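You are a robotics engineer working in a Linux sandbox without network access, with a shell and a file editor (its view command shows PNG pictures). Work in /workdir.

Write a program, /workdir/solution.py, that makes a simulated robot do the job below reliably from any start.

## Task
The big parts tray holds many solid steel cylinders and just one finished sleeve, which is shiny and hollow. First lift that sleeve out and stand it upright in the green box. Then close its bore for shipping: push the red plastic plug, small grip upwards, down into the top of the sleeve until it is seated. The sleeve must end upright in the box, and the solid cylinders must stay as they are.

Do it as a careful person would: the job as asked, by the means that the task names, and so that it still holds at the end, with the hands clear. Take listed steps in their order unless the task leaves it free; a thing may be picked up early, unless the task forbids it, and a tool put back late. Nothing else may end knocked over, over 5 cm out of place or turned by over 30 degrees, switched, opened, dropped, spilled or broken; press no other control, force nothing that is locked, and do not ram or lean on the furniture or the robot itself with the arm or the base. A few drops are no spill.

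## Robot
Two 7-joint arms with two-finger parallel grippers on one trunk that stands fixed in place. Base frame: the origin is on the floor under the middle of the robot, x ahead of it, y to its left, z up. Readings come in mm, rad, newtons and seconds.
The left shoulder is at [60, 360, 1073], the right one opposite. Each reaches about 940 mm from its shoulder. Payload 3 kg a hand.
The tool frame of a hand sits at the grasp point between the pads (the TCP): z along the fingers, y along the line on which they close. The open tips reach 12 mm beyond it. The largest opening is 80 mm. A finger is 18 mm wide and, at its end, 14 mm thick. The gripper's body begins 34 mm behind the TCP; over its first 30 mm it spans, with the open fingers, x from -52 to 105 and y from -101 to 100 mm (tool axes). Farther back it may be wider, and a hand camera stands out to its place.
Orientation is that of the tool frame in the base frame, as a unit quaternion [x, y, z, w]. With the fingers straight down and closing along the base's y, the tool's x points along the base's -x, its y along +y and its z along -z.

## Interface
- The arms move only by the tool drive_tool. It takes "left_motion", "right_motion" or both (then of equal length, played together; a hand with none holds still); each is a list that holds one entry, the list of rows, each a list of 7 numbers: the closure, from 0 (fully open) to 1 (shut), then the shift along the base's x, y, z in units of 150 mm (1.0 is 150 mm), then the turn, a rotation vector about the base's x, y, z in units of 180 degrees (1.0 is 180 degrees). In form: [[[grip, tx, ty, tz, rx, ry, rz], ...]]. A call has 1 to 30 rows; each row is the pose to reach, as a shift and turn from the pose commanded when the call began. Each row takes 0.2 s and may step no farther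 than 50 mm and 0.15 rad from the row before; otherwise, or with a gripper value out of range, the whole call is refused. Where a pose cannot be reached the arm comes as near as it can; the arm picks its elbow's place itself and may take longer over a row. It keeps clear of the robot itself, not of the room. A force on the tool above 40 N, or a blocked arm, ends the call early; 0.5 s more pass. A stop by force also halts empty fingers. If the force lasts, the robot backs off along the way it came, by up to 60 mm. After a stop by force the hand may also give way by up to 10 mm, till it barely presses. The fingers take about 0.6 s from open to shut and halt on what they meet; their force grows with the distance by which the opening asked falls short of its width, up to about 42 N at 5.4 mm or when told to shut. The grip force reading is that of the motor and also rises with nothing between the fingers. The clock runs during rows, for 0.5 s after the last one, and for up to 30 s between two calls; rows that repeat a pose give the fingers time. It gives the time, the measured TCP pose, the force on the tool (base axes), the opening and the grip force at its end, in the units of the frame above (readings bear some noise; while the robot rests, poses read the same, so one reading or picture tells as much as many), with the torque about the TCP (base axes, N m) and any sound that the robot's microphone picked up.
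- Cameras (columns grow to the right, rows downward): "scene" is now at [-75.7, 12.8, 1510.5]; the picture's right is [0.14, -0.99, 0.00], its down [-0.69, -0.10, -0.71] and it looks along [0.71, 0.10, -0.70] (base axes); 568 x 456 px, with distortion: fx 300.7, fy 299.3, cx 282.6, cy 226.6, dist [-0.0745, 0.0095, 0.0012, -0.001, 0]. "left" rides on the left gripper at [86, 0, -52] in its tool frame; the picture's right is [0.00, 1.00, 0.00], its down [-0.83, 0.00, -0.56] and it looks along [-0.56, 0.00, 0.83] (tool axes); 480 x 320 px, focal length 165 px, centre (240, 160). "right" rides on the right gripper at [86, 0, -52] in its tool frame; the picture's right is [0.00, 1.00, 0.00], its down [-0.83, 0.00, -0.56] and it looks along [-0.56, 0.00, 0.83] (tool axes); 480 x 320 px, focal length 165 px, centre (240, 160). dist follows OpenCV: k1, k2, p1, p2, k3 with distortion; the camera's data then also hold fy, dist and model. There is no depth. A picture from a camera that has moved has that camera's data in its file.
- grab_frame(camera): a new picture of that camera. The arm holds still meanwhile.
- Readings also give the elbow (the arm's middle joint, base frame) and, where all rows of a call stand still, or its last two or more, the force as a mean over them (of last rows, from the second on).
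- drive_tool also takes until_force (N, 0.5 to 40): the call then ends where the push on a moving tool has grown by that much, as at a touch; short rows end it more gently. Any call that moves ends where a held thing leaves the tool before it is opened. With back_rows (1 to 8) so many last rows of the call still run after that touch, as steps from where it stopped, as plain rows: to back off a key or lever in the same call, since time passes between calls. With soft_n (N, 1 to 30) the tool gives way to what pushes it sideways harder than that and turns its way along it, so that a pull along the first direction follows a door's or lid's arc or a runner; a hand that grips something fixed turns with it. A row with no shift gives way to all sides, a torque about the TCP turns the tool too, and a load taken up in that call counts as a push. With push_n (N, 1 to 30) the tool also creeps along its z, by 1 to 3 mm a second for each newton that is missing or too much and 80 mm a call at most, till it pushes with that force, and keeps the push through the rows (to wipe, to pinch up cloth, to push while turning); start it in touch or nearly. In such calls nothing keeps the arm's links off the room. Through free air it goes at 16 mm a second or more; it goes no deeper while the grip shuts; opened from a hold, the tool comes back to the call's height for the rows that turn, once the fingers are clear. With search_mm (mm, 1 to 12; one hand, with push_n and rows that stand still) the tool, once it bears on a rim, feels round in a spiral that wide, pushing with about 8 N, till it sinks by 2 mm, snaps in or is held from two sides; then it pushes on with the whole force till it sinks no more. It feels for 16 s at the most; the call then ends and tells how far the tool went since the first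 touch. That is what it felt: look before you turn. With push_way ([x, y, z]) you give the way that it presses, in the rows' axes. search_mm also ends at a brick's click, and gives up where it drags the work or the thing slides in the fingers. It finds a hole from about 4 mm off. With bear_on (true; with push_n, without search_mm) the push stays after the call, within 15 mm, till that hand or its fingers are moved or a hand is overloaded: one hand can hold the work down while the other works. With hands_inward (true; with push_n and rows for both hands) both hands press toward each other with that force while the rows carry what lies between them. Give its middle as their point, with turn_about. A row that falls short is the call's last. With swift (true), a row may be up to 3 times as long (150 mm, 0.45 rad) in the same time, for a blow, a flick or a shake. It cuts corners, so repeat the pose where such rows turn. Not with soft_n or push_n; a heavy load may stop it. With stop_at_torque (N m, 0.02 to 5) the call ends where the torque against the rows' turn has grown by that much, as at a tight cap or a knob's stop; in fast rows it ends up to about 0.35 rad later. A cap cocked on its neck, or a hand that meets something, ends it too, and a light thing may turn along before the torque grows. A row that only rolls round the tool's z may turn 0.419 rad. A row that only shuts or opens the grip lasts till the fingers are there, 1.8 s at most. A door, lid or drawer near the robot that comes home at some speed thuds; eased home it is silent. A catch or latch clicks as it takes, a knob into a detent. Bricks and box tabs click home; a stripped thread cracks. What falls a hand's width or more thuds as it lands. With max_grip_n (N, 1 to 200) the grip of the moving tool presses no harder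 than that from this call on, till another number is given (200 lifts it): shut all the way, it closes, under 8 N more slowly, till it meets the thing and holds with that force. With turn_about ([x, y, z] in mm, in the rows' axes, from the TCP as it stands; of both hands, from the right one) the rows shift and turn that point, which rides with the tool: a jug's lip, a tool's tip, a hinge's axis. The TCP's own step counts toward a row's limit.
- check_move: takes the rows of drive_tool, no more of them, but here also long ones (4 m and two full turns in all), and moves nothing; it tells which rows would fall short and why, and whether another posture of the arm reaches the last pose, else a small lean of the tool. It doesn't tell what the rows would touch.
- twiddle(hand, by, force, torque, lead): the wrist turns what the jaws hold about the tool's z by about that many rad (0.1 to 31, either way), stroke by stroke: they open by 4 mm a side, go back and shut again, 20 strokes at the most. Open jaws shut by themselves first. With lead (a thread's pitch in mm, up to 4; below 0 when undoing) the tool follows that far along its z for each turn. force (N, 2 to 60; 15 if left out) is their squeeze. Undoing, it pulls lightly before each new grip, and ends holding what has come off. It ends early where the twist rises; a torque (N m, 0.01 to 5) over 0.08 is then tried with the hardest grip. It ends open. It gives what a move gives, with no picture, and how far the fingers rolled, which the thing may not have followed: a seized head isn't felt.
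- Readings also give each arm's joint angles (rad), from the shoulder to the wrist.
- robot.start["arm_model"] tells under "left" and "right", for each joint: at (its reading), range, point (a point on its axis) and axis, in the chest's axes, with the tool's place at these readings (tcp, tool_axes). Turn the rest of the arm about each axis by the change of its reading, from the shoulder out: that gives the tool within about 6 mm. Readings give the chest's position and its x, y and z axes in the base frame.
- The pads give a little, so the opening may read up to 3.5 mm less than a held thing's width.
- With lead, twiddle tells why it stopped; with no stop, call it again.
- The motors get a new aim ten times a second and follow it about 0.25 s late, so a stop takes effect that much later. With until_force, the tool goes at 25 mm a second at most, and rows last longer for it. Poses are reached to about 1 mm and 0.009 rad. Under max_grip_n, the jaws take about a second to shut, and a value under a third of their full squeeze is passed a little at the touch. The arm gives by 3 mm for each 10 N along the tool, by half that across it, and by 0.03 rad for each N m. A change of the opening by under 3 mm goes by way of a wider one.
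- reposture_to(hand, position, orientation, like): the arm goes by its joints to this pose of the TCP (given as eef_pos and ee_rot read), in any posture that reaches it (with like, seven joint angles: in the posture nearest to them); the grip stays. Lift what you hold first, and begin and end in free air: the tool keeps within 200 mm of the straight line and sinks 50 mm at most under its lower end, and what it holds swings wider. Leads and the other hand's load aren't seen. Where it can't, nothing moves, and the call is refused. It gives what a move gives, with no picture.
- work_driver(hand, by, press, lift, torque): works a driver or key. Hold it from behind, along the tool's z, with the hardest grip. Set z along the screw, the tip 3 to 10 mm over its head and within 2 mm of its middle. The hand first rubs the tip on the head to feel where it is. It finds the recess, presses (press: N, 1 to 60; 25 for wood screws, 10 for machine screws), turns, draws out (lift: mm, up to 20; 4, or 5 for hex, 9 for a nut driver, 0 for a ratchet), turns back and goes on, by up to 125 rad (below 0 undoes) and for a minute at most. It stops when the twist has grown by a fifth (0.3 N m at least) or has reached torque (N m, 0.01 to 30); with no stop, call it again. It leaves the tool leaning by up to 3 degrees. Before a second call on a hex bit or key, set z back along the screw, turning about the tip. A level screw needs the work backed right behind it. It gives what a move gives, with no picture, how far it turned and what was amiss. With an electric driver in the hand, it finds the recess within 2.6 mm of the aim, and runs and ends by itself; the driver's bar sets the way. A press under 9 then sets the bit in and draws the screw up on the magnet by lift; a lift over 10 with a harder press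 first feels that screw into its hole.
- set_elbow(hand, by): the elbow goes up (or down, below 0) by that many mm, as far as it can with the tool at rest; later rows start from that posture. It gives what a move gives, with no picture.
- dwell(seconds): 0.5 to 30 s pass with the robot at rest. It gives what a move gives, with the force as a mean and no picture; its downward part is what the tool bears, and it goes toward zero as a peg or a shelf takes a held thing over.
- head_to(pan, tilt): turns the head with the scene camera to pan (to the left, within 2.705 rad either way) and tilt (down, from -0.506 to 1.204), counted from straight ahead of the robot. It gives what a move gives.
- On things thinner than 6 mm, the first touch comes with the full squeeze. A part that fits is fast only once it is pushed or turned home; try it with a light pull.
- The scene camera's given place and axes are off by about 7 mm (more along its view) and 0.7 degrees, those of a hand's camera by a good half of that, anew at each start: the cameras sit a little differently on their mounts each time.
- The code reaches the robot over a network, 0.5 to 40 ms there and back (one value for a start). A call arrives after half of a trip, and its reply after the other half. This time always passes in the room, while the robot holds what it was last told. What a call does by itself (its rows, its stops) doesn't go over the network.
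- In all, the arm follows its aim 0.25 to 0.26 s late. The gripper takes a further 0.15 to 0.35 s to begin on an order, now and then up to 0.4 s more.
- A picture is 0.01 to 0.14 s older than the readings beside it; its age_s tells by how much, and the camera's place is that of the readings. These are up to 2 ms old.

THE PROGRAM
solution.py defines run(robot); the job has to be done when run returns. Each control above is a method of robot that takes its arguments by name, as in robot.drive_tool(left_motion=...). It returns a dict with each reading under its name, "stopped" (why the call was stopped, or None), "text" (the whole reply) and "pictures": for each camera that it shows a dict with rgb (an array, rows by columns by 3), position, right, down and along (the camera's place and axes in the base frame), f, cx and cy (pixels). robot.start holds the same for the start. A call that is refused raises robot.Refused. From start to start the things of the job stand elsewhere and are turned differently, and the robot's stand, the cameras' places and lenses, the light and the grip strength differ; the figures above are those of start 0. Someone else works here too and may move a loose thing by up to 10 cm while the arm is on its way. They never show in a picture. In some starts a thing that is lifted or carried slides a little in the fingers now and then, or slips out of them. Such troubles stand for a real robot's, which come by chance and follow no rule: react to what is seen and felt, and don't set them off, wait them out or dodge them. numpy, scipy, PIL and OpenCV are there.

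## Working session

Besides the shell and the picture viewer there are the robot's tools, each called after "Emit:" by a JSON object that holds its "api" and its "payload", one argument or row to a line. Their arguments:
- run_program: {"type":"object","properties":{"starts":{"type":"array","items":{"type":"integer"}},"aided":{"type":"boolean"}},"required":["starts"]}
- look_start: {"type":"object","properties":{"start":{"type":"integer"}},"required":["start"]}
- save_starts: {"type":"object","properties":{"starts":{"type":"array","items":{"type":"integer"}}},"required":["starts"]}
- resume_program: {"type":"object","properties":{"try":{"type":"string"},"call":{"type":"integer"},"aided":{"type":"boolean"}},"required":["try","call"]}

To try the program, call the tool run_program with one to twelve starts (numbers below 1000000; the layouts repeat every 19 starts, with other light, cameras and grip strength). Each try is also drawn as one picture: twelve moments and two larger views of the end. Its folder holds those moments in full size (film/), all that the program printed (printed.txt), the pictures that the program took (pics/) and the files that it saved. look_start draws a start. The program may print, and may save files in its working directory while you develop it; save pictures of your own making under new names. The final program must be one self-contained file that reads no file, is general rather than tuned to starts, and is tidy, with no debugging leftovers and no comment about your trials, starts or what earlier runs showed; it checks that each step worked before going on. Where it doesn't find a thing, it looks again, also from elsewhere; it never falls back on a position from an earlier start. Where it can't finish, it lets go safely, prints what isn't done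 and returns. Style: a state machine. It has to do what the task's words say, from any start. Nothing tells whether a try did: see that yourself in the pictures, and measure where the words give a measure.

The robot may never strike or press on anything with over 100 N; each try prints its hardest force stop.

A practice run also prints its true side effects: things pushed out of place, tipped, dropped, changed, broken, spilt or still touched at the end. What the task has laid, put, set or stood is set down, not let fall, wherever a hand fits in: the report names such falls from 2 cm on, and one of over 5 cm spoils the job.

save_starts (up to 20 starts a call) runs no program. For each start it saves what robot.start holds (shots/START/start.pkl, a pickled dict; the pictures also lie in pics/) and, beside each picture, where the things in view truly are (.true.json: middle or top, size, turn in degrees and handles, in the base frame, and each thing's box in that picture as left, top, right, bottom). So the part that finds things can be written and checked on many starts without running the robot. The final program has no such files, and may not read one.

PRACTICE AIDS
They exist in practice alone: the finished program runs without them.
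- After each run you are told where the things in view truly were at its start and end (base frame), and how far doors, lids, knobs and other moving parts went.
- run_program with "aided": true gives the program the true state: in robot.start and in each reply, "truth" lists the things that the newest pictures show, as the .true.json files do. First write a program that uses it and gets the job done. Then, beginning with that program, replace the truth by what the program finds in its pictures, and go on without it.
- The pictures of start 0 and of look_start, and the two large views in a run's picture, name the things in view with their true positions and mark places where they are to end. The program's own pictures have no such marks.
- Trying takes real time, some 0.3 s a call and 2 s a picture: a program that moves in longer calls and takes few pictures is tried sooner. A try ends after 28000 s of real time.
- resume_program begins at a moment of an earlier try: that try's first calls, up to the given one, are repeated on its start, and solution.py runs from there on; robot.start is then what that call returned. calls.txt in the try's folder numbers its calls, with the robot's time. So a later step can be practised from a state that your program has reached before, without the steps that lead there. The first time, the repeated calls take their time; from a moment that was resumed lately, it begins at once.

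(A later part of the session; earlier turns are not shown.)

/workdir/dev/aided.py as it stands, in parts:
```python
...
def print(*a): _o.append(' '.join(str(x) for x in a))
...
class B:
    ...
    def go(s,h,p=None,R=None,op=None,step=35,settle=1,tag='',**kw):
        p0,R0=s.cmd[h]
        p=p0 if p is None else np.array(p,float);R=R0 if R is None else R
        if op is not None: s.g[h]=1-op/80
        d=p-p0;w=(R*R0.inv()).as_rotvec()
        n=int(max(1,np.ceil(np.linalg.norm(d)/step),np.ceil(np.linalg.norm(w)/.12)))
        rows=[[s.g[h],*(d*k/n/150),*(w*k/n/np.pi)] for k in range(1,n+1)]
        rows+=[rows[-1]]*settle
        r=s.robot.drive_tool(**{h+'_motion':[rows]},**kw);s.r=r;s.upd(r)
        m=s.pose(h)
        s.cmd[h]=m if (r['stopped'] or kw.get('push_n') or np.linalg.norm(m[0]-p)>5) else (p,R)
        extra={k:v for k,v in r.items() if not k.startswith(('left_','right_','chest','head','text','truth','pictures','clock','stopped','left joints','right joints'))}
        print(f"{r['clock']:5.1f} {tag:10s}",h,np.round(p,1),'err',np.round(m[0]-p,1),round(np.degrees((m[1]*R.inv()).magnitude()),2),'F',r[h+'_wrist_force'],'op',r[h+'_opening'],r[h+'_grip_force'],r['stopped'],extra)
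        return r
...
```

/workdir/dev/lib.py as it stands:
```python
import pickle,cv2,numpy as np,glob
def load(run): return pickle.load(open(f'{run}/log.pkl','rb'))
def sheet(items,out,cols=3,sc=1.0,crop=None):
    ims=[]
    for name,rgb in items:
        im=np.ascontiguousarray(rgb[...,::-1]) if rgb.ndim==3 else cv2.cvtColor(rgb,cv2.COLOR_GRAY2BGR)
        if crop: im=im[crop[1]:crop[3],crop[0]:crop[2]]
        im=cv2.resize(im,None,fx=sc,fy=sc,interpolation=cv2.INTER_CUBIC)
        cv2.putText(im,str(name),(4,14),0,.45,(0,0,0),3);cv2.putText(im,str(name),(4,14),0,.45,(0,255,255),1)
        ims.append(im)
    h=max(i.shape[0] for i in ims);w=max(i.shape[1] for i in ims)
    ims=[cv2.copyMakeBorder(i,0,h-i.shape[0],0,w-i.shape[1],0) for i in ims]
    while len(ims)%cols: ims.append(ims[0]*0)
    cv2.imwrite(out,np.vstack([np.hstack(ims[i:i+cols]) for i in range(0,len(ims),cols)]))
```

```bash
cd /workdir; cat > dev/events.py <<'E'
import sys,glob,numpy as np
from lib import *
for run in sys.argv[1:]:
    L=load(run);print(run)
    prev={}
    for e in L:
        T={t['name']:t for t in e['truth']}
        r=e['r']
        for n,h in(('turned sleeve','right'),('bore plug','left'),('parts box',None)):
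            if n not in T: continue
            c=np.array(T[n]['centre']);held=h and 3<r[h+'_opening']<37
            rel=c-np.array(r[h+'_eef_pos']) if held else None
            if n in prev:
                pc,prel,pt=prev[n]
                if held and prel is not None:
                    if np.linalg.norm(rel-prel)>2.2 or abs(T[n]['tilt']-pt)>1: print('   slide',e['tag'],n,np.round(prel,1),np.round(rel,1),T[n]['tilt'])
                elif np.linalg.norm(c-pc)>3.5: print('   moved',e['tag'],n,pc,c,T[n]['tilt'])
            prev[n]=(c,rel,T[n]['tilt'])
E
cd dev; python3 events.py ../runs/004_*; grep -h -E "touch|push" ../runs/004_*/out.txt | grep -v pic | cut -c1-150; grep -v pic ../runs/004_start17/out.txt | cut -c1-130 | head -12
```

```text
../runs/004_start1
../runs/004_start11
   moved s_pre turned sleeve [ 716. -435.  764.] [ 739. -499.  764.] 0
../runs/004_start12
../runs/004_start14
   moved p_pre bore plug [416. 134. 753.] [484. 149. 753.] 0
../runs/004_start17
../runs/004_start3
   moved p_pre bore plug [581. 289. 753.] [544. 362. 753.] 0
../runs/004_start5
   moved p_pre bore plug [596. 337. 753.] [540. 324. 753.] 0
../runs/004_start9
 23.9 touch      right [592. -44. 775.] err [ 0.  -0.2  7.5] 0.0 F [-0.5, -0.3, -1.9] op 33.8 42.1 stopped in row 7 (right hand): the force on the too
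 50.5 touch      left [592. -45. 807.] err [-0.3  0.5  6.7] 0.0 F [-0.6, 1.6, -0.5] op 11.0 42.1 stopped in row 17 (left hand): the force on the tool 
 52.5 push12     left [591.7 -44.5 813.7] err [ 1.  -0.7  0.1] 0.0 F [-3.4, 2.3, 11.4] op 11.0 41.3 None {}
 21.6 touch      right [613. 250. 775.] err [-0.2  0.6  8.1] 0.25 F [0.5, -0.3, -1.8] op 33.4 30.9 stopped in row 7 (right hand): the force on the too
 50.1 touch      left [613. 250. 807.] err [-0.6  0.2  7. ] 0.11 F [-1.9, -0.8, 0.2] op 11.0 31.4 stopped in row 17 (left hand): the force on the tool
 52.0 push12     left [612.4 250.2 814. ] err [ 1.2 -0.3 -0.2] 0.11 F [-3.4, 0.7, 14.4] op 11.0 30.6 None {}
 24.1 touch      right [565.  56. 775.] err [ 0.2 -0.2  7.9] 0.11 F [-0.2, -0.5, -2.9] op 34.1 42.7 stopped in row 6 (right hand): the force on the to
 53.1 touch      left [567.  56. 807.] err [-0.1 -0.5  7.8] 0.0 F [0.4, -0.1, 0.0] op 11.3 42.4 stopped in row 17 (left hand): the force on the tool c
 55.0 push12     left [566.9  55.5 814.8] err [ 0.5 -0.3 -0.4] 0.11 F [-1.4, -0.1, 9.7] op 11.2 41.9 None {}
 22.0 touch      right [583. 131. 775.] err [0.3 0.4 8.9] 0.12 F [0.4, -0.3, -2.7] op 34.1 34.9 stopped in row 7 (right hand): the force on the tool c
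 49.0 touch      left [584. 132. 807.] err [-0.5 -0.7  7. ] 0.0 F [0.5, -0.4, 0.7] op 11.4 35.0 stopped in row 16 (left hand): the force on the tool c
 51.0 push12     left [583.5 131.3 814. ] err [ 0.5 -0.1 -0.2] 0.41 F [-1.9, 0.2, 11.3] op 11.4 34.4 None {}
 21.9 touch      right [472. 113. 775.] err [0.9 0.3 7.5] 0.11 F [0.1, 0.2, -1.9] op 34.2 25.4 stopped in row 7 (right hand): the force on the tool ch
 51.8 touch      left [473. 113. 807.] err [-1.   0.8  6.2] 0.0 F [-0.4, 0.3, -0.2] op 11.2 25.1 stopped in row 16 (left hand): the force on the tool 
 53.8 push12     left [472.  113.8 813.2] err [ 0.5 -0.5 -0.1] 0.34 F [-2.2, 2.6, 11.1] op 11.2 25.4 None {}
 23.6 touch      right [449. 260. 775.] err [1.1 0.2 8.1] 0.11 F [-0.3, -0.5, -2.6] op 33.7 28.2 stopped in row 7 (right hand): the force on the tool 
 54.1 touch      left [449. 262. 807.] err [-0.4 -2.2  8.3] 0.0 F [0.2, 0.3, 1.9] op 10.5 28.6 stopped in row 16 (left hand): the force on the tool ch
 56.1 push12     left [448.6 259.8 815.3] err [ 0.1 -0.1 -0.2] 0.23 F [-0.8, 0.7, 9.2] op 10.5 28.3 None {}
 21.0 touch      right [512.  91. 775.] err [0.1 0.3 7.2] 0.0 F [0.1, 0.1, -2.7] op 33.7 39.7 stopped in row 7 (right hand): the force on the tool cha
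 47.3 touch      left [512.  92. 807.] err [-0.3 -1.4  5.9] 0.0 F [0.3, 0.3, 0.3] op 10.8 38.4 stopped in row 16 (left hand): the force on the tool ch
 49.3 push12     left [511.7  90.6 812.9] err [ 0.5 -0.3 -0.1] 0.16 F [-3.0, 2.7, 11.7] op 10.8 39.1 None {}
  2.4 park       left [ 480.  480. 1030.] err [-0.4 -0.3  0.1] 0.11 F [0.5, -0.1, 0.9] op 80.2 0.1 None {}
  3.7 survey     right [ 640. -280.  980.] err [-1.2  0.   1.3] 0.11 F [-0.4, 0.5, 0.7] op 79.9 0.0 None {}
  6.1 look       right [ 873. -198.  873.] err [-0.2 -0.2 -0.7] 0.23 F [-0.2, -0.2, 0.4] op 79.9 0.1 None {}
  7.7 pre        right [ 873. -198.  818.] err [ 0.3  0.6 -0.2] 0.23 F [-0.3, -0.5, 0.5] op 56.1 0.1 None {}
  9.2 down       right [ 873. -198.  779.] err [-0.2  0.5  0.7] 0.25 F [-0.5, -0.6, 0.4] op 56.1 0.1 None {}
 11.2 close      right [ 873. -198.  779.] err [-0.2  0.5  0.7] 0.25 F [0.3, 0.9, -0.4] op 34.1 35.3 None {}
 13.6 lift       right [ 873. -198.  865.] err [ 0.  -0.3 -0.3] 0.25 F [0.6, -0.2, -2.5] op 34.1 34.2 None {}
 18.3 carry      right [583. 131. 865.] err [-0.4 -0.5  0.3] 0.12 F [-0.4, -0.3, -2.3] op 34.1 35.0 None {}
 20.1 lower      right [583. 131. 795.] err [-0.1  0.2  0. ] 0.12 F [-0.4, -0.3, -3.2] op 34.1 35.2 None {}
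 22.0 touch      right [583. 131. 775.] err [0.3 0.4 8.9] 0.12 F [0.4, -0.3, -2.7] op 34.1 34.9 stopped in row 7 (right hand): the
 23.9 open       right [583.3 131.4 783.9] err [ 0.2 -0.1 -0.2] 0.0 F [0.5, -0.2, 0.5] op 54.0 0.2 None {}
 25.5 up         right [583. 131. 860.] err [-1.2 -0.7 -0.3] 0.0 F [-0.7, -0.5, 0.4] op 54.0 0.1 None {}
```

```bash
cd /workdir; python3 - <<'E'
s=open('dev/aided.py').read()
s=s.replace("        rows=[[s.g[h]","        n=min(n,30-settle)\n        rows=[[s.g[h]")
open('dev/aided.py','w').write(s)
E
cp dev/aided.py solution.py; cd dev; python3 -c "
from lib import *
it=[]
for r in sorted(glob.glob('../runs/004_*')):
    L=load(r)
    for tag in ('s_look','s_pre','i_look','i_pre'):
        es=[e for e in L if e['tag']==tag]
        it.append((r[-7:]+tag,es[0]['pictures'][es[0]['cam']]['rgb'] if es else np.zeros((320,480,3),np.uint8)))
sheet(it,'../pics/a.png',8,1.3,(170,60,320,260))
"
```

```text
(no output)
```

View /workdir/pics/a.png

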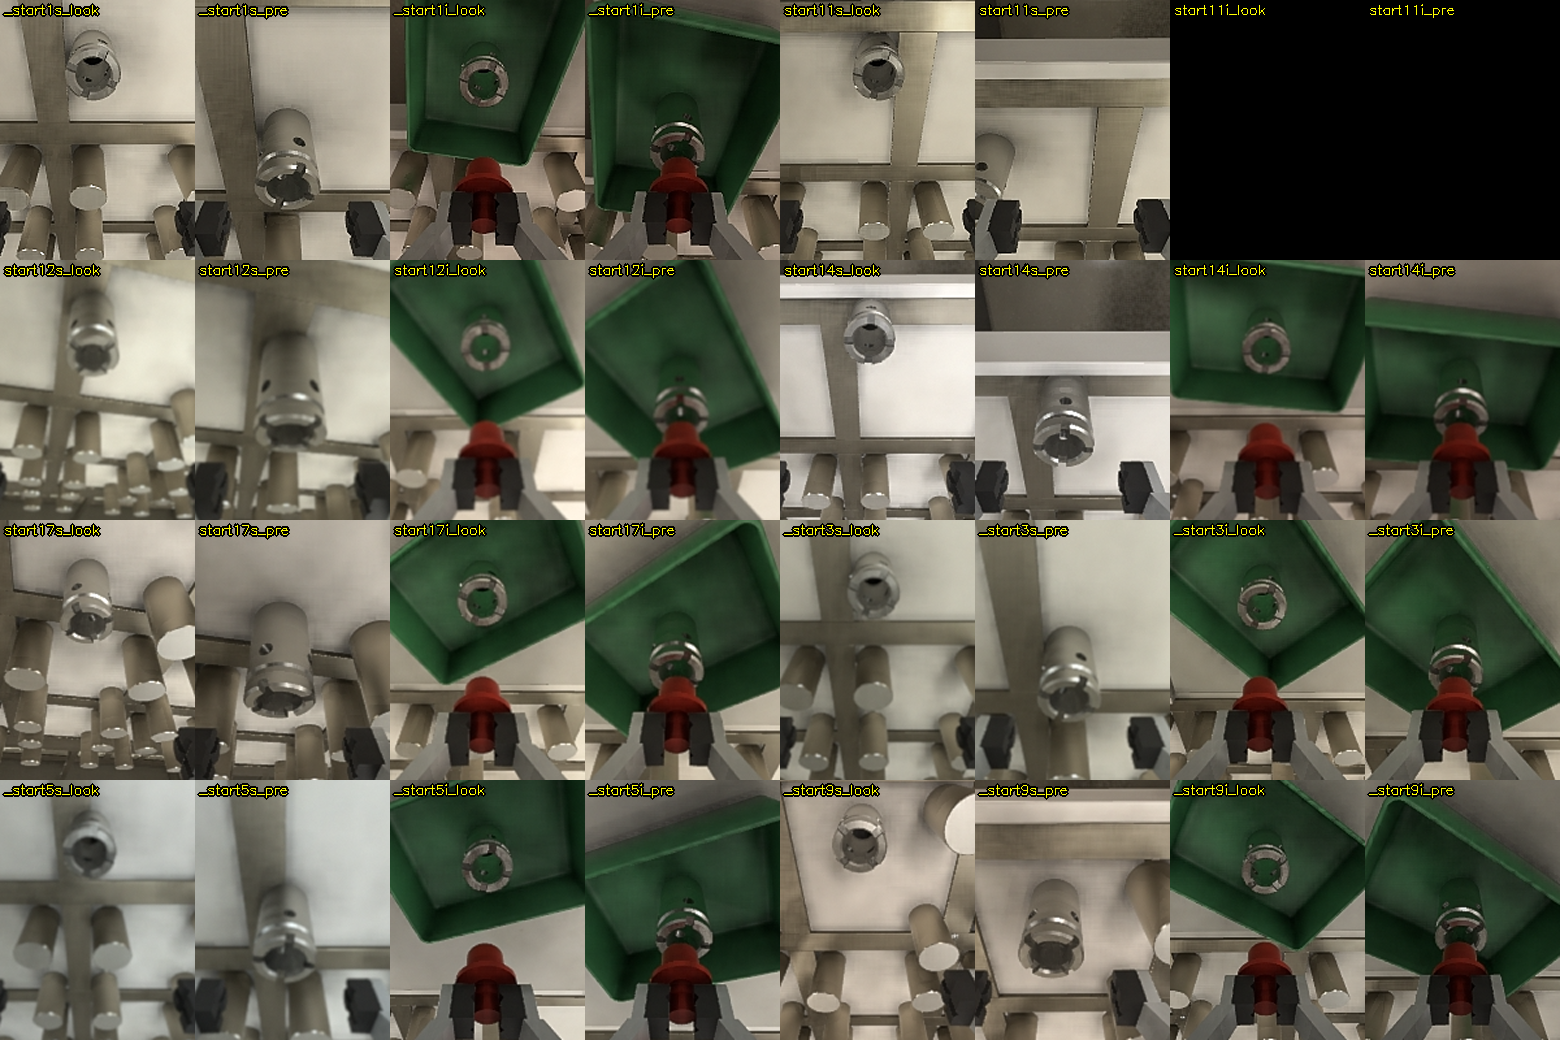

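Emit:
{"api": "run_program", "payload": {
  "starts": [21,23,25,26,27,29,30,32,34,35,37,38],
  "aided": true
}}

```text
start 21: the program ran to its end; ended at 57 s after 49 calls; force stops 0; side effects: none; picture: runs/005_start21/film.png
truly, at the start (base frame, mm): turned sleeve middle [647.0, -375.0, 769.0], turned 153.0 degrees; pass box top [502.0, 143.0, 739.0], turned -68.0 degrees; bore plug middle [380.0, 322.0, 753.0], turned 10.0 degrees; sleeve bore top [647.0, -375.0, 780.0], turned 69.0 degrees; parts box middle [502.0, 143.0, 762.0], turned -68.0 degrees; steel blank middle [666.0, 99.0, 765.0], turned 153.0 degrees; steel blank middle [667.0, 169.0, 765.0], turned 123.0 degrees; steel blank middle [666.0, -11.0, 765.0], turned -166.0 degrees; steel blank middle [667.0, 277.0, 765.0], turned -68.0 degrees; steel blank middle [667.0, -79.0, 765.0], turned 84.0 degrees; steel blank middle [775.0, 99.0, 765.0], turned -33.0 degrees; steel blank middle [774.0, 168.0, 765.0], turned -58.0 degrees; steel blank middle [775.0, -10.0, 765.0], turned 91.0 degrees; steel blank middle [774.0, 277.0, 765.0], turned -100.0 degrees; steel blank middle [841.0, 99.0, 765.0], turned -144.0 degrees; steel blank middle [840.0, 169.0, 765.0], turned 119.0 degrees
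truly, at the end (base frame, mm): turned sleeve middle [503.0, 144.0, 768.0], turned 153.0 degrees; pass box top [502.0, 143.0, 739.0], turned -68.0 degrees; bore plug middle [504.0, 144.0, 797.0], turned 10.0 degrees; sleeve bore top [503.0, 144.0, 779.0], turned 69.0 degrees; parts box middle [502.0, 143.0, 762.0], turned -68.0 degrees; steel blank middle [667.0, 169.0, 765.0], turned 123.0 degrees; steel blank middle [666.0, 99.0, 765.0], turned 153.0 degrees; steel blank middle [667.0, 277.0, 765.0], turned -68.0 degrees; steel blank middle [666.0, -11.0, 765.0], turned -166.0 degrees; steel blank middle [667.0, -79.0, 765.0], turned 84.0 degrees; steel blank middle [774.0, 168.0, 765.0], turned -58.0 degrees; steel blank middle [775.0, 99.0, 765.0], turned -33.0 degrees; steel blank middle [774.0, 277.0, 765.0], turned -100.0 degrees; steel blank middle [775.0, -10.0, 765.0], turned 91.0 degrees; steel blank middle [841.0, -260.0, 765.0], turned 130.0 degrees; steel blank middle [841.0, -367.0, 765.0], turned -89.0 degrees
truly, parts that move: parts scale tare button slides from 0 (shut) to 2 (open) mm: -0 at the start, -0 to -0 on the way, -0 at the end

start 23: the program ran to its end; ended at 57 s after 49 calls; force stops 0; side effects: none; picture: runs/005_start23/film.png
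truly, at the start (base frame, mm): turned sleeve middle [673.0, -368.0, 764.0], turned 117.0 degrees; pass box top [374.0, 41.0, 739.0], turned 151.0 degrees; bore plug middle [400.0, 226.0, 753.0], turned 168.0 degrees; sleeve bore top [673.0, -368.0, 775.0], turned 34.0 degrees; steel blank middle [667.0, 119.0, 765.0], turned 123.0 degrees; parts box middle [374.0, 41.0, 762.0], turned 151.0 degrees; steel blank middle [666.0, 49.0, 765.0], turned 153.0 degrees; steel blank middle [667.0, 227.0, 765.0], turned -68.0 degrees; steel blank middle [666.0, -60.0, 765.0], turned -166.0 degrees; steel blank middle [774.0, 119.0, 765.0], turned -58.0 degrees; steel blank middle [775.0, 49.0, 765.0], turned -33.0 degrees; steel blank middle [667.0, -129.0, 765.0], turned 84.0 degrees; steel blank middle [774.0, 228.0, 765.0], turned -100.0 degrees; steel blank middle [775.0, -60.0, 765.0], turned 91.0 degrees
truly, at the end (base frame, mm): turned sleeve middle [373.0, 40.0, 768.0], turned 117.0 degrees; pass box top [374.0, 41.0, 739.0], turned 151.0 degrees; bore plug middle [373.0, 39.0, 797.0], turned 168.0 degrees; sleeve bore top [373.0, 40.0, 779.0], turned 33.0 degrees; parts box middle [374.0, 41.0, 762.0], turned 151.0 degrees; steel blank middle [667.0, -129.0, 765.0], turned 84.0 degrees; steel blank middle [666.0, -60.0, 765.0], turned -166.0 degrees; steel blank middle [666.0, 49.0, 765.0], turned 153.0 degrees; steel blank middle [667.0, 119.0, 765.0], turned 123.0 degrees; steel blank middle [775.0, -131.0, 765.0], turned 173.0 degrees; steel blank middle [841.0, -309.0, 765.0], turned 130.0 degrees; steel blank middle [842.0, -238.0, 765.0], turned 5.0 degrees; steel blank middle [841.0, -417.0, 765.0], turned -89.0 degrees; steel blank middle [667.0, 227.0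, 765.0], turned -68.0 degrees; steel blank middle [775.0, -60.0, 765.0], turned 91.0 degrees; steel blank middle [841.0, -130.0, 765.0], turned -32.0 degrees
truly, parts that move: parts scale tare button slides from 0 (shut) to 2 (open) mm: -0 at the start, -0 to -0 on the way, -0 at the end

start 25: the program ran to its end; ended at 41 s after 37 calls; force stops 0; side effects: none; picture: runs/005_start25/film.png
truly, at the start (base frame, mm): turned sleeve middle [742.0, -365.0, 769.0], turned -175.0 degrees; pass box top [497.0, 43.0, 739.0], turned 49.0 degrees; bore plug middle [669.0, 349.0, 753.0], turned -70.0 degrees; sleeve bore top [742.0, -365.0, 780.0], turned 101.0 degrees; steel blank middle [767.0, 277.0, 765.0], turned -68.0 degrees; steel blank middle [767.0, 169.0, 765.0], turned 123.0 degrees; steel blank middle [766.0, 99.0, 765.0], turned 153.0 degrees; parts box middle [497.0, 43.0, 762.0], turned 49.0 degrees; steel blank middle [874.0, 278.0, 765.0], turned -100.0 degrees; steel blank middle [874.0, 169.0, 765.0], turned -58.0 degrees; steel blank middle [766.0, -10.0, 765.0], turned -166.0 degrees; steel blank middle [875.0, 99.0, 765.0], turned -33.0 degrees; steel blank middle [940.0, 276.0, 765.0], turned 49.0 degrees; steel blank middle [940.0, 170.0, 765.0], turned 119.0 degrees; steel blank middle [767.0, -79.0, 765.0], turned 84.0 degrees; steel blank middle [941.0, 99.0, 765.0], turned -144.0 degrees
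truly, at the end (base frame, mm): turned sleeve middle [497.0, 43.0, 768.0], turned -175.0 degrees; pass box top [497.0, 43.0, 739.0], turned 49.0 degrees; bore plug middle [665.0, 324.0, 749.0], turned -42.0 degrees; sleeve bore top [497.0, 43.0, 779.0], turned 101.0 degrees; steel blank middle [767.0, 169.0, 765.0], turned 123.0 degrees; parts box middle [497.0, 43.0, 762.0], turned 49.0 degrees; steel blank middle [767.0, 277.0, 765.0], turned -68.0 degrees; steel blank middle [766.0, 99.0, 765.0], turned 153.0 degrees; steel blank middle [766.0, -10.0, 765.0], turned -166.0 degrees; steel blank middle [874.0, 169.0, 765.0], turned -58.0 degrees; steel blank middle [874.0, 278.0, 765.0], turned -100.0 degrees; steel blank middle [875.0, 99.0, 765.0], turned -33.0 degrees; steel blank middle [767.0, -79.0, 765.0], turned 84.0 degrees; steel blank middle [875.0, -10.0, 765.0], turned 91.0 degrees; steel blank middle [940.0, 170.0, 765.0], turned 119.0 degrees; steel blank middle [940.0, 276.0, 765.0], turned 49.0 degrees
truly, parts that move: parts scale tare button slides from 0 (shut) to 2 (open) mm: -0 at the start, -0 to -0 on the way, -0 at the end

start 26: the program ran to its end; ended at 59 s after 53 calls; force stops 0; side effects: none; picture: runs/005_start26/film.png
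truly, at the start (base frame, mm): turned sleeve middle [765.0, -348.0, 764.0], turned 174.0 degrees; pass box top [563.0, 143.0, 739.0], turned 159.0 degrees; bore plug middle [534.0, 273.0, 753.0], turned 31.0 degrees; sleeve bore top [765.0, -348.0, 775.0], turned 91.0 degrees; parts box middle [563.0, 143.0, 762.0], turned 159.0 degrees; steel blank middle [767.0, 119.0, 765.0], turned 123.0 degrees; steel blank middle [767.0, 227.0, 765.0], turned -68.0 degrees; steel blank middle [766.0, 48.0, 765.0], turned 153.0 degrees; steel blank middle [767.0, -129.0, 765.0], turned 84.0 degrees; steel blank middle [766.0, -61.0, 765.0], turned -166.0 degrees; steel blank middle [874.0, 118.0, 765.0], turned -58.0 degrees; steel blank middle [874.0, 227.0, 765.0], turned -100.0 degrees; steel blank middle [875.0, 49.0, 765.0], turned -33.0 degrees; steel blank middle [875.0, -131.0, 765.0], turned 173.0 degrees; steel blank middle [875.0, -60.0, 765.0], turned 91.0 degrees; steel blank middle [942.0, -239.0, 765.0], turned 5.0 degrees
truly, at the end (base frame, mm): turned sleeve middle [562.0, 144.0, 768.0], turned 174.0 degrees; pass box top [563.0, 143.0, 739.0], turned 159.0 degrees; bore plug middle [562.0, 144.0, 797.0], turned 27.0 degrees; sleeve bore top [562.0, 144.0, 779.0], turned 91.0 degrees; parts box middle [563.0, 143.0, 762.0], turned 159.0 degrees; steel blank middle [767.0, 119.0, 765.0], turned 123.0 degrees; steel blank middle [767.0, 227.0, 765.0], turned -68.0 degrees; steel blank middle [766.0, 48.0, 765.0], turned 153.0 degrees; steel blank middle [766.0, -61.0, 765.0], turned -166.0 degrees; steel blank middle [767.0, -129.0, 765.0], turned 84.0 degrees; steel blank middle [874.0, 118.0, 765.0], turned -58.0 degrees; steel blank middle [874.0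, 227.0, 765.0], turned -100.0 degrees; steel blank middle [875.0, 49.0, 765.0], turned -33.0 degrees; steel blank middle [875.0, -60.0, 765.0], turned 91.0 degrees; steel blank middle [940.0, 119.0, 765.0], turned 119.0 degrees
truly, parts that move: parts scale tare button slides from 0 (shut) to 2 (open) mm: -0 at the start, -0 to -0 on the way, -0 at the end

start 27: the program ran to its end; ended at 71 s after 64 calls; force stops 0; side effects: none; picture: runs/005_start27/film.png
truly, at the start (base frame, mm): turned sleeve middle [745.0, -207.0, 764.0], turned -3.0 degrees; pass box top [470.0, 255.0, 739.0], turned -121.0 degrees; bore plug middle [636.0, 245.0, 753.0], turned 143.0 degrees; sleeve bore top [745.0, -207.0, 775.0], turned -87.0 degrees; steel blank middle [717.0, 219.0, 765.0], turned 123.0 degrees; steel blank middle [716.0, 149.0, 765.0], turned 153.0 degrees; steel blank middle [717.0, 327.0, 765.0], turned -68.0 degrees; steel blank middle [824.0, 219.0, 765.0], turned -58.0 degrees; steel blank middle [825.0, 149.0, 765.0], turned -33.0 degrees; steel blank middle [716.0, 40.0, 765.0], turned -166.0 degrees; steel blank middle [824.0, 328.0, 765.0], turned -100.0 degrees; parts box middle [470.0, 255.0, 762.0], turned -121.0 degrees; steel blank middle [890.0, 220.0, 765.0], turned 119.0 degrees; steel blank middle [891.0, 149.0, 765.0], turned -144.0 degrees; steel blank middle [825.0, 40.0, 765.0], turned 91.0 degrees; steel blank middle [890.0, 326.0, 765.0], turned 49.0 degrees
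truly, at the end (base frame, mm): turned sleeve middle [469.0, 255.0, 768.0], turned -8.0 degrees; pass box top [470.0, 255.0, 739.0], turned -121.0 degrees; bore plug middle [469.0, 256.0, 797.0], turned 143.0 degrees; sleeve bore top [469.0, 255.0, 779.0], turned -91.0 degrees; parts box middle [470.0, 255.0, 762.0], turned -121.0 degrees; steel blank middle [717.0, 219.0, 765.0], turned 123.0 degrees; steel blank middle [717.0, 327.0, 765.0], turned -68.0 degrees; steel blank middle [716.0, 149.0, 765.0], turned 153.0 degrees; steel blank middle [716.0, 40.0, 765.0], turned -166.0 degrees; steel blank middle [717.0, -29.0, 765.0], turned 84.0 degrees; steel blank middle [824.0, 219.0, 765.0], turned -58.0 degrees; steel blank middle [824.0, 328.0, 765.0], turned -100.0 degrees; steel blank middle [825.0, 149.0, 765.0], turned -33.0 degrees; steel blank middle [891.0, -317.0, 765.0], turned -89.0 degrees
truly, parts that move: parts scale tare button slides from 0 (shut) to 2 (open) mm: -0 at the start, -0 to -0 on the way, -0 at the end

start 29: the program ran to its end; ended at 55 s after 49 calls; force stops 0; side effects: none; picture: runs/005_start29/film.png
truly, at the start (base frame, mm): turned sleeve middle [744.0, -174.0, 764.0], turned 146.0 degrees; pass box top [380.0, 81.0, 739.0], turned -171.0 degrees; bore plug middle [538.0, 246.0, 753.0], turned 141.0 degrees; sleeve bore top [744.0, -174.0, 775.0], turned 62.0 degrees; steel blank middle [667.0, 169.0, 765.0], turned 123.0 degrees; steel blank middle [666.0, 99.0, 765.0], turned 153.0 degrees; parts box middle [380.0, 81.0, 762.0], turned -171.0 degrees; steel blank middle [667.0, 277.0, 765.0], turned -68.0 degrees; steel blank middle [666.0, -10.0, 765.0], turned -166.0 degrees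; steel blank middle [774.0, 169.0, 765.0], turned -58.0 degrees; steel blank middle [667.0, -79.0, 765.0], turned 84.0 degrees; steel blank middle [775.0, 99.0, 765.0], turned -33.0 degrees; steel blank middle [774.0, 278.0, 765.0], turned -100.0 degrees; steel blank middle [841.0, -259.0, 765.0], turned 130.0 degrees; steel blank middle [841.0, -367.0, 765.0], turned -89.0 degrees; steel blank middle [842.0, -188.0, 765.0], turned 5.0 degrees
truly, at the end (base frame, mm): turned sleeve middle [379.0, 81.0, 768.0], turned 146.0 degrees; pass box top [380.0, 81.0, 739.0], turned -171.0 degrees; bore plug middle [387.0, 81.0, 808.0], turned 150.0 degrees; sleeve bore top [379.0, 81.0, 779.0], turned 62.0 degrees; parts box middle [380.0, 81.0, 762.0], turned -171.0 degrees; steel blank middle [667.0, -79.0, 765.0], turned 84.0 degrees; steel blank middle [666.0, 99.0, 765.0], turned 153.0 degrees; steel blank middle [666.0, -10.0, 765.0], turned -166.0 degrees; steel blank middle [667.0, 169.0, 765.0], turned 123.0 degrees; steel blank middle [841.0, -259.0, 765.0], turned 130.0 degrees; steel blank middle [841.0, -367.0, 765.0], turned -89.0 degrees; steel blank middle [775.0, -81.0, 765.0], turned 173.0 degrees; steel blank middle [842.0, -188.0, 765.0], turned 5.0 degrees; steel blank middle [667.0, 277.0, 765.0], turned -68.0 degrees; steel blank middle [842.0, -437.0, 765.0], turned -33.0 degrees
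truly, parts that move: parts scale tare button slides from 0 (shut) to 2 (open) mm: -0 at the start, -0 to -0 on the way, -0 at the end

start 30: the program ran to its end; ended at 63 s after 53 calls; force stops 0; side effects: none; picture: runs/005_start30/film.png
truly, at the start (base frame, mm): turned sleeve middle [716.0, -435.0, 764.0], turned 165.0 degrees; pass box top [468.0, 218.0, 739.0], turned -73.0 degrees; bore plug middle [461.0, 57.0, 753.0], turned 58.0 degrees; sleeve bore top [716.0, -435.0, 775.0], turned 82.0 degrees; steel blank middle [716.0, -10.0, 765.0], turned -166.0 degrees; steel blank middle [716.0, 99.0, 765.0], turned 153.0 degrees; steel blank middle [717.0, -79.0, 765.0], turned 84.0 degrees; steel blank middle [717.0, 169.0, 765.0], turned 123.0 degrees; steel blank middle [825.0, -10.0, 765.0], turned 91.0 degrees; steel blank middle [825.0, 99.0, 765.0], turned -33.0 degrees; steel blank middle [825.0, -81.0, 765.0], turned 173.0 degrees; steel blank middle [824.0, 169.0, 765.0], turned -58.0 degrees; steel blank middle [890.0, -9.0, 765.0], turned 159.0 degrees; steel blank middle [891.0, 99.0, 765.0], turned -144.0 degrees; steel blank middle [891.0, -80.0, 765.0], turned -32.0 degrees; steel blank middle [890.0, 170.0, 765.0], turned 119.0 degrees
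truly, at the end (base frame, mm): turned sleeve middle [469.0, 218.0, 768.0], turned 165.0 degrees; pass box top [468.0, 218.0, 739.0], turned -73.0 degrees; bore plug middle [470.0, 219.0, 797.0], turned 58.0 degrees; sleeve bore top [469.0, 218.0, 779.0], turned 82.0 degrees; parts box middle [468.0, 218.0, 762.0], turned -73.0 degrees; steel blank middle [717.0, 169.0, 765.0], turned 123.0 degrees; steel blank middle [717.0, 277.0, 765.0], turned -68.0 degrees; steel blank middle [716.0, 99.0, 765.0], turned 153.0 degrees; steel blank middle [717.0, -79.0, 765.0], turned 84.0 degrees; steel blank middle [716.0, -10.0, 765.0], turned -166.0 degrees; steel blank middle [824.0, 169.0, 765.0], turned -58.0 degrees; steel blank middle [824.0, 278.0, 765.0], turned -100.0 degrees; steel blank middle [825.0, -81.0, 765.0], turned 173.0 degrees; steel blank middle [825.0, 99.0, 765.0], turned -33.0 degrees; steel blank middle [891.0, -259.0, 765.0], turned 130.0 degrees
truly, parts that move: parts scale tare button slides from 0 (shut) to 2 (open) mm: -0 at the start, -0 to -0 on the way, -0 at the end

start 32: the program ran to its end; ended at 37 s after 41 calls; force stops 2, the hardest at 40 N; side effects: sleeve tipped; sleeve was dropped, not set down; turned sleeve was let fall 5 cm into its place; picture: runs/005_start32/film.png
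truly, at the start (base frame, mm): turned sleeve middle [685.0, -341.0, 764.0], turned -54.0 degrees; pass box top [452.0, 84.0, 739.0], turned -102.0 degrees; bore plug middle [526.0, 267.0, 753.0], turned 62.0 degrees; sleeve bore top [685.0, -341.0, 775.0], turned -137.0 degrees; steel blank middle [666.0, 99.0, 765.0], turned 153.0 degrees; steel blank middle [667.0, -79.0, 765.0], turned 84.0 degrees; steel blank middle [667.0, 169.0, 765.0], turned 123.0 degrees; steel blank middle [666.0, -11.0, 765.0], turned -166.0 degrees; parts box middle [452.0, 84.0, 762.0], turned -102.0 degrees; steel blank middle [667.0, 277.0, 765.0], turned -68.0 degrees; steel blank middle [775.0, 99.0, 765.0], turned -33.0 degrees; steel blank middle [774.0, 168.0, 765.0], turned -58.0 degrees; steel blank middle [775.0, -10.0, 765.0], turned 91.0 degrees; steel blank middle [775.0, -81.0, 765.0], turned 173.0 degrees; steel blank middle [774.0, 277.0, 765.0], turned -100.0 degrees; steel blank middle [841.0, 99.0, 765.0], turned -144.0 degrees
truly, at the end (base frame, mm): turned sleeve middle [770.0, -287.0, 752.0], turned 0.0 degrees; pass box top [452.0, 84.0, 739.0], turned -102.0 degrees; bore plug middle [526.0, 267.0, 753.0], turned 62.0 degrees; sleeve bore top [770.0, -276.0, 752.0], turned -180.0 degrees; steel blank middle [841.0, -260.0, 765.0], turned 130.0 degrees; steel blank middle [842.0, -189.0, 765.0], turned 5.0 degrees; steel blank middle [841.0, -367.0, 765.0], turned -89.0 degrees; steel blank middle [948.0, -259.0, 765.0], turned -61.0 degrees; steel blank middle [775.0, -81.0, 765.0], turned 173.0 degrees; steel blank middle [841.0, -438.0, 765.0], turned -33.0 degrees; steel blank middle [949.0, -189.0, 765.0], turned -163.0 degrees; steel blank middle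 [841.0, -80.0, 765.0], turned -32.0 degrees; steel blank middle [948.0, -366.0, 765.0], turned -45.0 degrees; steel blank middle [667.0, -79.0, 765.0], turned 84.0 degrees; steel blank middle [1014.0, -260.0, 765.0], turned -30.0 degrees; steel blank middle [949.0, -437.0, 765.0], turned 36.0 degrees
truly, parts that move: parts scale tare button slides from 0 (shut) to 2 (open) mm: -0 at the start, -0 to -0 on the way, -0 at the end

start 34: the program ran to its end; ended at 56 s after 53 calls; force stops 0; side effects: none; picture: runs/005_start34/film.png
truly, at the start (base frame, mm): turned sleeve middle [749.0, -262.0, 764.0], turned -66.0 degrees; pass box top [485.0, 95.0, 739.0], turned 95.0 degrees; bore plug middle [493.0, 267.0, 753.0], turned -71.0 degrees; sleeve bore top [749.0, -262.0, 775.0], turned -150.0 degrees; parts box middle [485.0, 95.0, 762.0], turned 95.0 degrees; steel blank middle [717.0, 169.0, 765.0], turned 123.0 degrees; steel blank middle [716.0, 99.0, 765.0], turned 153.0 degrees; steel blank middle [717.0, 277.0, 765.0], turned -68.0 degrees; steel blank middle [716.0, -10.0, 765.0], turned -166.0 degrees; steel blank middle [824.0, 169.0, 765.0], turned -58.0 degrees; steel blank middle [825.0, 99.0, 765.0], turned -33.0 degrees; steel blank middle [824.0, 278.0, 765.0], turned -100.0 degrees; steel blank middle [717.0, -79.0, 765.0], turned 84.0 degrees; steel blank middle [890.0, 170.0, 765.0], turned 119.0 degrees; steel blank middle [825.0, -10.0, 765.0], turned 91.0 degrees; steel blank middle [891.0, 99.0, 765.0], turned -144.0 degrees
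truly, at the end (base frame, mm): turned sleeve middle [484.0, 95.0, 768.0], turned -66.0 degrees; pass box top [485.0, 95.0, 739.0], turned 95.0 degrees; bore plug middle [484.0, 96.0, 797.0], turned -72.0 degrees; sleeve bore top [484.0, 95.0, 779.0], turned -150.0 degrees; parts box middle [485.0, 95.0, 762.0], turned 95.0 degrees; steel blank middle [716.0, 99.0, 765.0], turned 153.0 degrees; steel blank middle [717.0, 169.0, 765.0], turned 123.0 degrees; steel blank middle [716.0, -10.0, 765.0], turned -166.0 degrees; steel blank middle [717.0, -79.0, 765.0], turned 84.0 degrees; steel blank middle [717.0, 277.0, 765.0], turned -68.0 degrees; steel blank middle [825.0, 99.0, 765.0], turned -33.0 degrees; steel blank middle [824.0, 169.0, 765.0], turned -58.0 degrees; steel blank middle [825.0, -10.0, 765.0], turned 91.0 degrees; steel blank middle [891.0, -259.0, 765.0], turned 130.0 degrees; steel blank middle [825.0, -81.0, 765.0], turned 173.0 degrees
truly, parts that move: parts scale tare button slides from 0 (shut) to 2 (open) mm: -0 at the start, -0 to -0 on the way, -0 at the end

start 35: the program ran to its end; ended at 56 s after 49 calls; force stops 0; side effects: none; picture: runs/005_start35/film.png
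truly, at the start (base frame, mm): turned sleeve middle [773.0, -209.0, 769.0], turned -141.0 degrees; pass box top [458.0, 23.0, 739.0], turned 59.0 degrees; bore plug middle [478.0, 421.0, 753.0], turned -108.0 degrees; sleeve bore top [773.0, -209.0, 780.0], turned 136.0 degrees; parts box middle [458.0, 23.0, 762.0], turned 59.0 degrees; steel blank middle [717.0, 277.0, 765.0], turned -68.0 degrees; steel blank middle [717.0, 169.0, 765.0], turned 123.0 degrees; steel blank middle [717.0, -79.0, 765.0], turned 84.0 degrees; steel blank middle [716.0, 99.0, 765.0], turned 153.0 degrees; steel blank middle [716.0, -11.0, 765.0], turned -166.0 degrees; steel blank middle [824.0, 277.0, 765.0], turned -100.0 degrees; steel blank middle [824.0, 168.0, 765.0], turned -58.0 degrees; steel blank middle [825.0, -81.0, 765.0], turned 173.0 degrees; steel blank middle [825.0, 99.0, 765.0], turned -33.0 degrees; steel blank middle [825.0, -10.0, 765.0], turned 91.0 degrees
truly, at the end (base frame, mm): turned sleeve middle [459.0, 21.0, 768.0], turned -139.0 degrees; pass box top [458.0, 23.0, 739.0], turned 59.0 degrees; bore plug middle [458.0, 21.0, 797.0], turned -105.0 degrees; sleeve bore top [459.0, 21.0, 779.0], turned 137.0 degrees; parts box middle [458.0, 23.0, 762.0], turned 59.0 degrees; steel blank middle [716.0, -11.0, 765.0], turned -166.0 degrees; steel blank middle [716.0, 99.0, 765.0], turned 153.0 degrees; steel blank middle [717.0, -79.0, 765.0], turned 84.0 degrees; steel blank middle [717.0, 169.0, 765.0], turned 123.0 degrees; steel blank middle [717.0, 277.0, 765.0], turned -68.0 degrees; steel blank middle [825.0, -10.0, 765.0], turned 91.0 degrees; steel blank middle [825.0, 99.0, 765.0], turned -33.0 degrees; steel blank middle [825.0, -81.0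, 765.0], turned 173.0 degrees; steel blank middle [891.0, -260.0, 765.0], turned 130.0 degrees
truly, parts that move: parts scale tare button slides from 0 (shut) to 2 (open) mm: -0 at the start, -0 to -0 on the way, -0 at the end

start 37: the program ran to its end; ended at 57 s after 49 calls; force stops 0; side effects: none; picture: runs/005_start37/film.png
truly, at the start (base frame, mm): turned sleeve middle [792.0, -361.0, 764.0], turned 59.0 degrees; pass box top [631.0, 133.0, 739.0], turned 120.0 degrees; bore plug middle [479.0, 172.0, 753.0], turned 52.0 degrees; sleeve bore top [792.0, -361.0, 775.0], turned -25.0 degrees; parts box middle [631.0, 133.0, 762.0], turned 120.0 degrees; steel blank middle [766.0, 99.0, 765.0], turned 153.0 degrees; steel blank middle [767.0, 169.0, 765.0], turned 123.0 degrees; steel blank middle [766.0, -10.0, 765.0], turned -166.0 degrees; steel blank middle [767.0, 277.0, 765.0], turned -68.0 degrees; steel blank middle [767.0, -79.0, 765.0], turned 84.0 degrees; steel blank middle [875.0, 99.0, 765.0], turned -33.0 degrees; steel blank middle [874.0, 169.0, 765.0], turned -58.0 degrees; steel blank middle [875.0, -10.0, 765.0], turned 91.0 degrees; steel blank middle [874.0, 278.0, 765.0], turned -100.0 degrees; steel blank middle [941.0, 99.0, 765.0], turned -144.0 degrees; steel blank middle [940.0, 170.0, 765.0], turned 119.0 degrees
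truly, at the end (base frame, mm): turned sleeve middle [632.0, 132.0, 768.0], turned 58.0 degrees; pass box top [631.0, 133.0, 739.0], turned 120.0 degrees; bore plug middle [633.0, 131.0, 797.0], turned 50.0 degrees; sleeve bore top [632.0, 132.0, 779.0], turned -25.0 degrees; parts box middle [631.0, 133.0, 762.0], turned 120.0 degrees; steel blank middle [766.0, 99.0, 765.0], turned 153.0 degrees; steel blank middle [767.0, 169.0, 765.0], turned 123.0 degrees; steel blank middle [766.0, -10.0, 765.0], turned -166.0 degrees; steel blank middle [767.0, 277.0, 765.0], turned -68.0 degrees; steel blank middle [767.0, -79.0, 765.0], turned 84.0 degrees; steel blank middle [875.0, 99.0, 765.0], turned -33.0 degrees; steel blank middle [874.0, 169.0, 765.0], turned -58.0 degrees; steel blank middle [875.0, -10.0, 765.0], turned 91.0 degrees; steel blank middle [874.0, 278.0, 765.0], turned -100.0 degrees; steel blank middle [941.0, 99.0, 765.0], turned -144.0 degrees; steel blank middle [940.0, 170.0, 765.0], turned 119.0 degrees
truly, parts that move: parts scale tare button slides from 0 (shut) to 2 (open) mm: -0 at the start, -0 to -0 on the way, -0 at the end

start 38: the program ran to its end; ended at 54 s after 49 calls; force stops 0; side effects: none; picture: runs/005_start38/film.png
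truly, at the start (base frame, mm): turned sleeve middle [690.0, -233.0, 769.0], turned -88.0 degrees; pass box top [529.0, 46.0, 739.0], turned 106.0 degrees; bore plug middle [351.0, 190.0, 753.0], turned 3.0 degrees; sleeve bore top [690.0, -233.0, 780.0], turned -172.0 degrees; steel blank middle [667.0, 169.0, 765.0], turned 123.0 degrees; parts box middle [529.0, 46.0, 762.0], turned 106.0 degrees; steel blank middle [666.0, 99.0, 765.0], turned 153.0 degrees; steel blank middle [667.0, 277.0, 765.0], turned -68.0 degrees; steel blank middle [666.0, -11.0, 765.0], turned -166.0 degrees; steel blank middle [774.0, 168.0, 765.0], turned -58.0 degrees; steel blank middle [775.0, 99.0, 765.0], turned -33.0 degrees; steel blank middle [774.0, 277.0, 765.0], turned -100.0 degrees; steel blank middle [667.0, -79.0, 765.0], turned 84.0 degrees; steel blank middle [775.0, -10.0, 765.0], turned 91.0 degrees; steel blank middle [840.0, 169.0, 765.0], turned 119.0 degrees; steel blank middle [841.0, 99.0, 765.0], turned -144.0 degrees
truly, at the end (base frame, mm): turned sleeve middle [530.0, 45.0, 768.0], turned -88.0 degrees; pass box top [529.0, 46.0, 739.0], turned 106.0 degrees; bore plug middle [531.0, 45.0, 797.0], turned 4.0 degrees; sleeve bore top [530.0, 45.0, 779.0], turned -171.0 degrees; parts box middle [529.0, 46.0, 762.0], turned 106.0 degrees; steel blank middle [666.0, -11.0, 765.0], turned -166.0 degrees; steel blank middle [666.0, 99.0, 765.0], turned 153.0 degrees; steel blank middle [667.0, -79.0, 765.0], turned 84.0 degrees; steel blank middle [667.0, 169.0, 765.0], turned 123.0 degrees; steel blank middle [775.0, 99.0, 765.0], turned -33.0 degrees; steel blank middle [775.0, -10.0, 765.0], turned 91.0 degrees; steel blank middle [667.0, 277.0,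 765.0], turned -68.0 degrees; steel blank middle [774.0, 168.0, 765.0], turned -58.0 degrees; steel blank middle [775.0, -81.0, 765.0], turned 173.0 degrees; steel blank middle [840.0, -9.0, 765.0], turned 159.0 degrees; steel blank middle [841.0, 99.0, 765.0], turned -144.0 degrees
truly, parts that move: parts scale tare button slides from 0 (shut) to 2 (open) mm: -0 at the start, -0 to -0 on the way, -0 at the end
```

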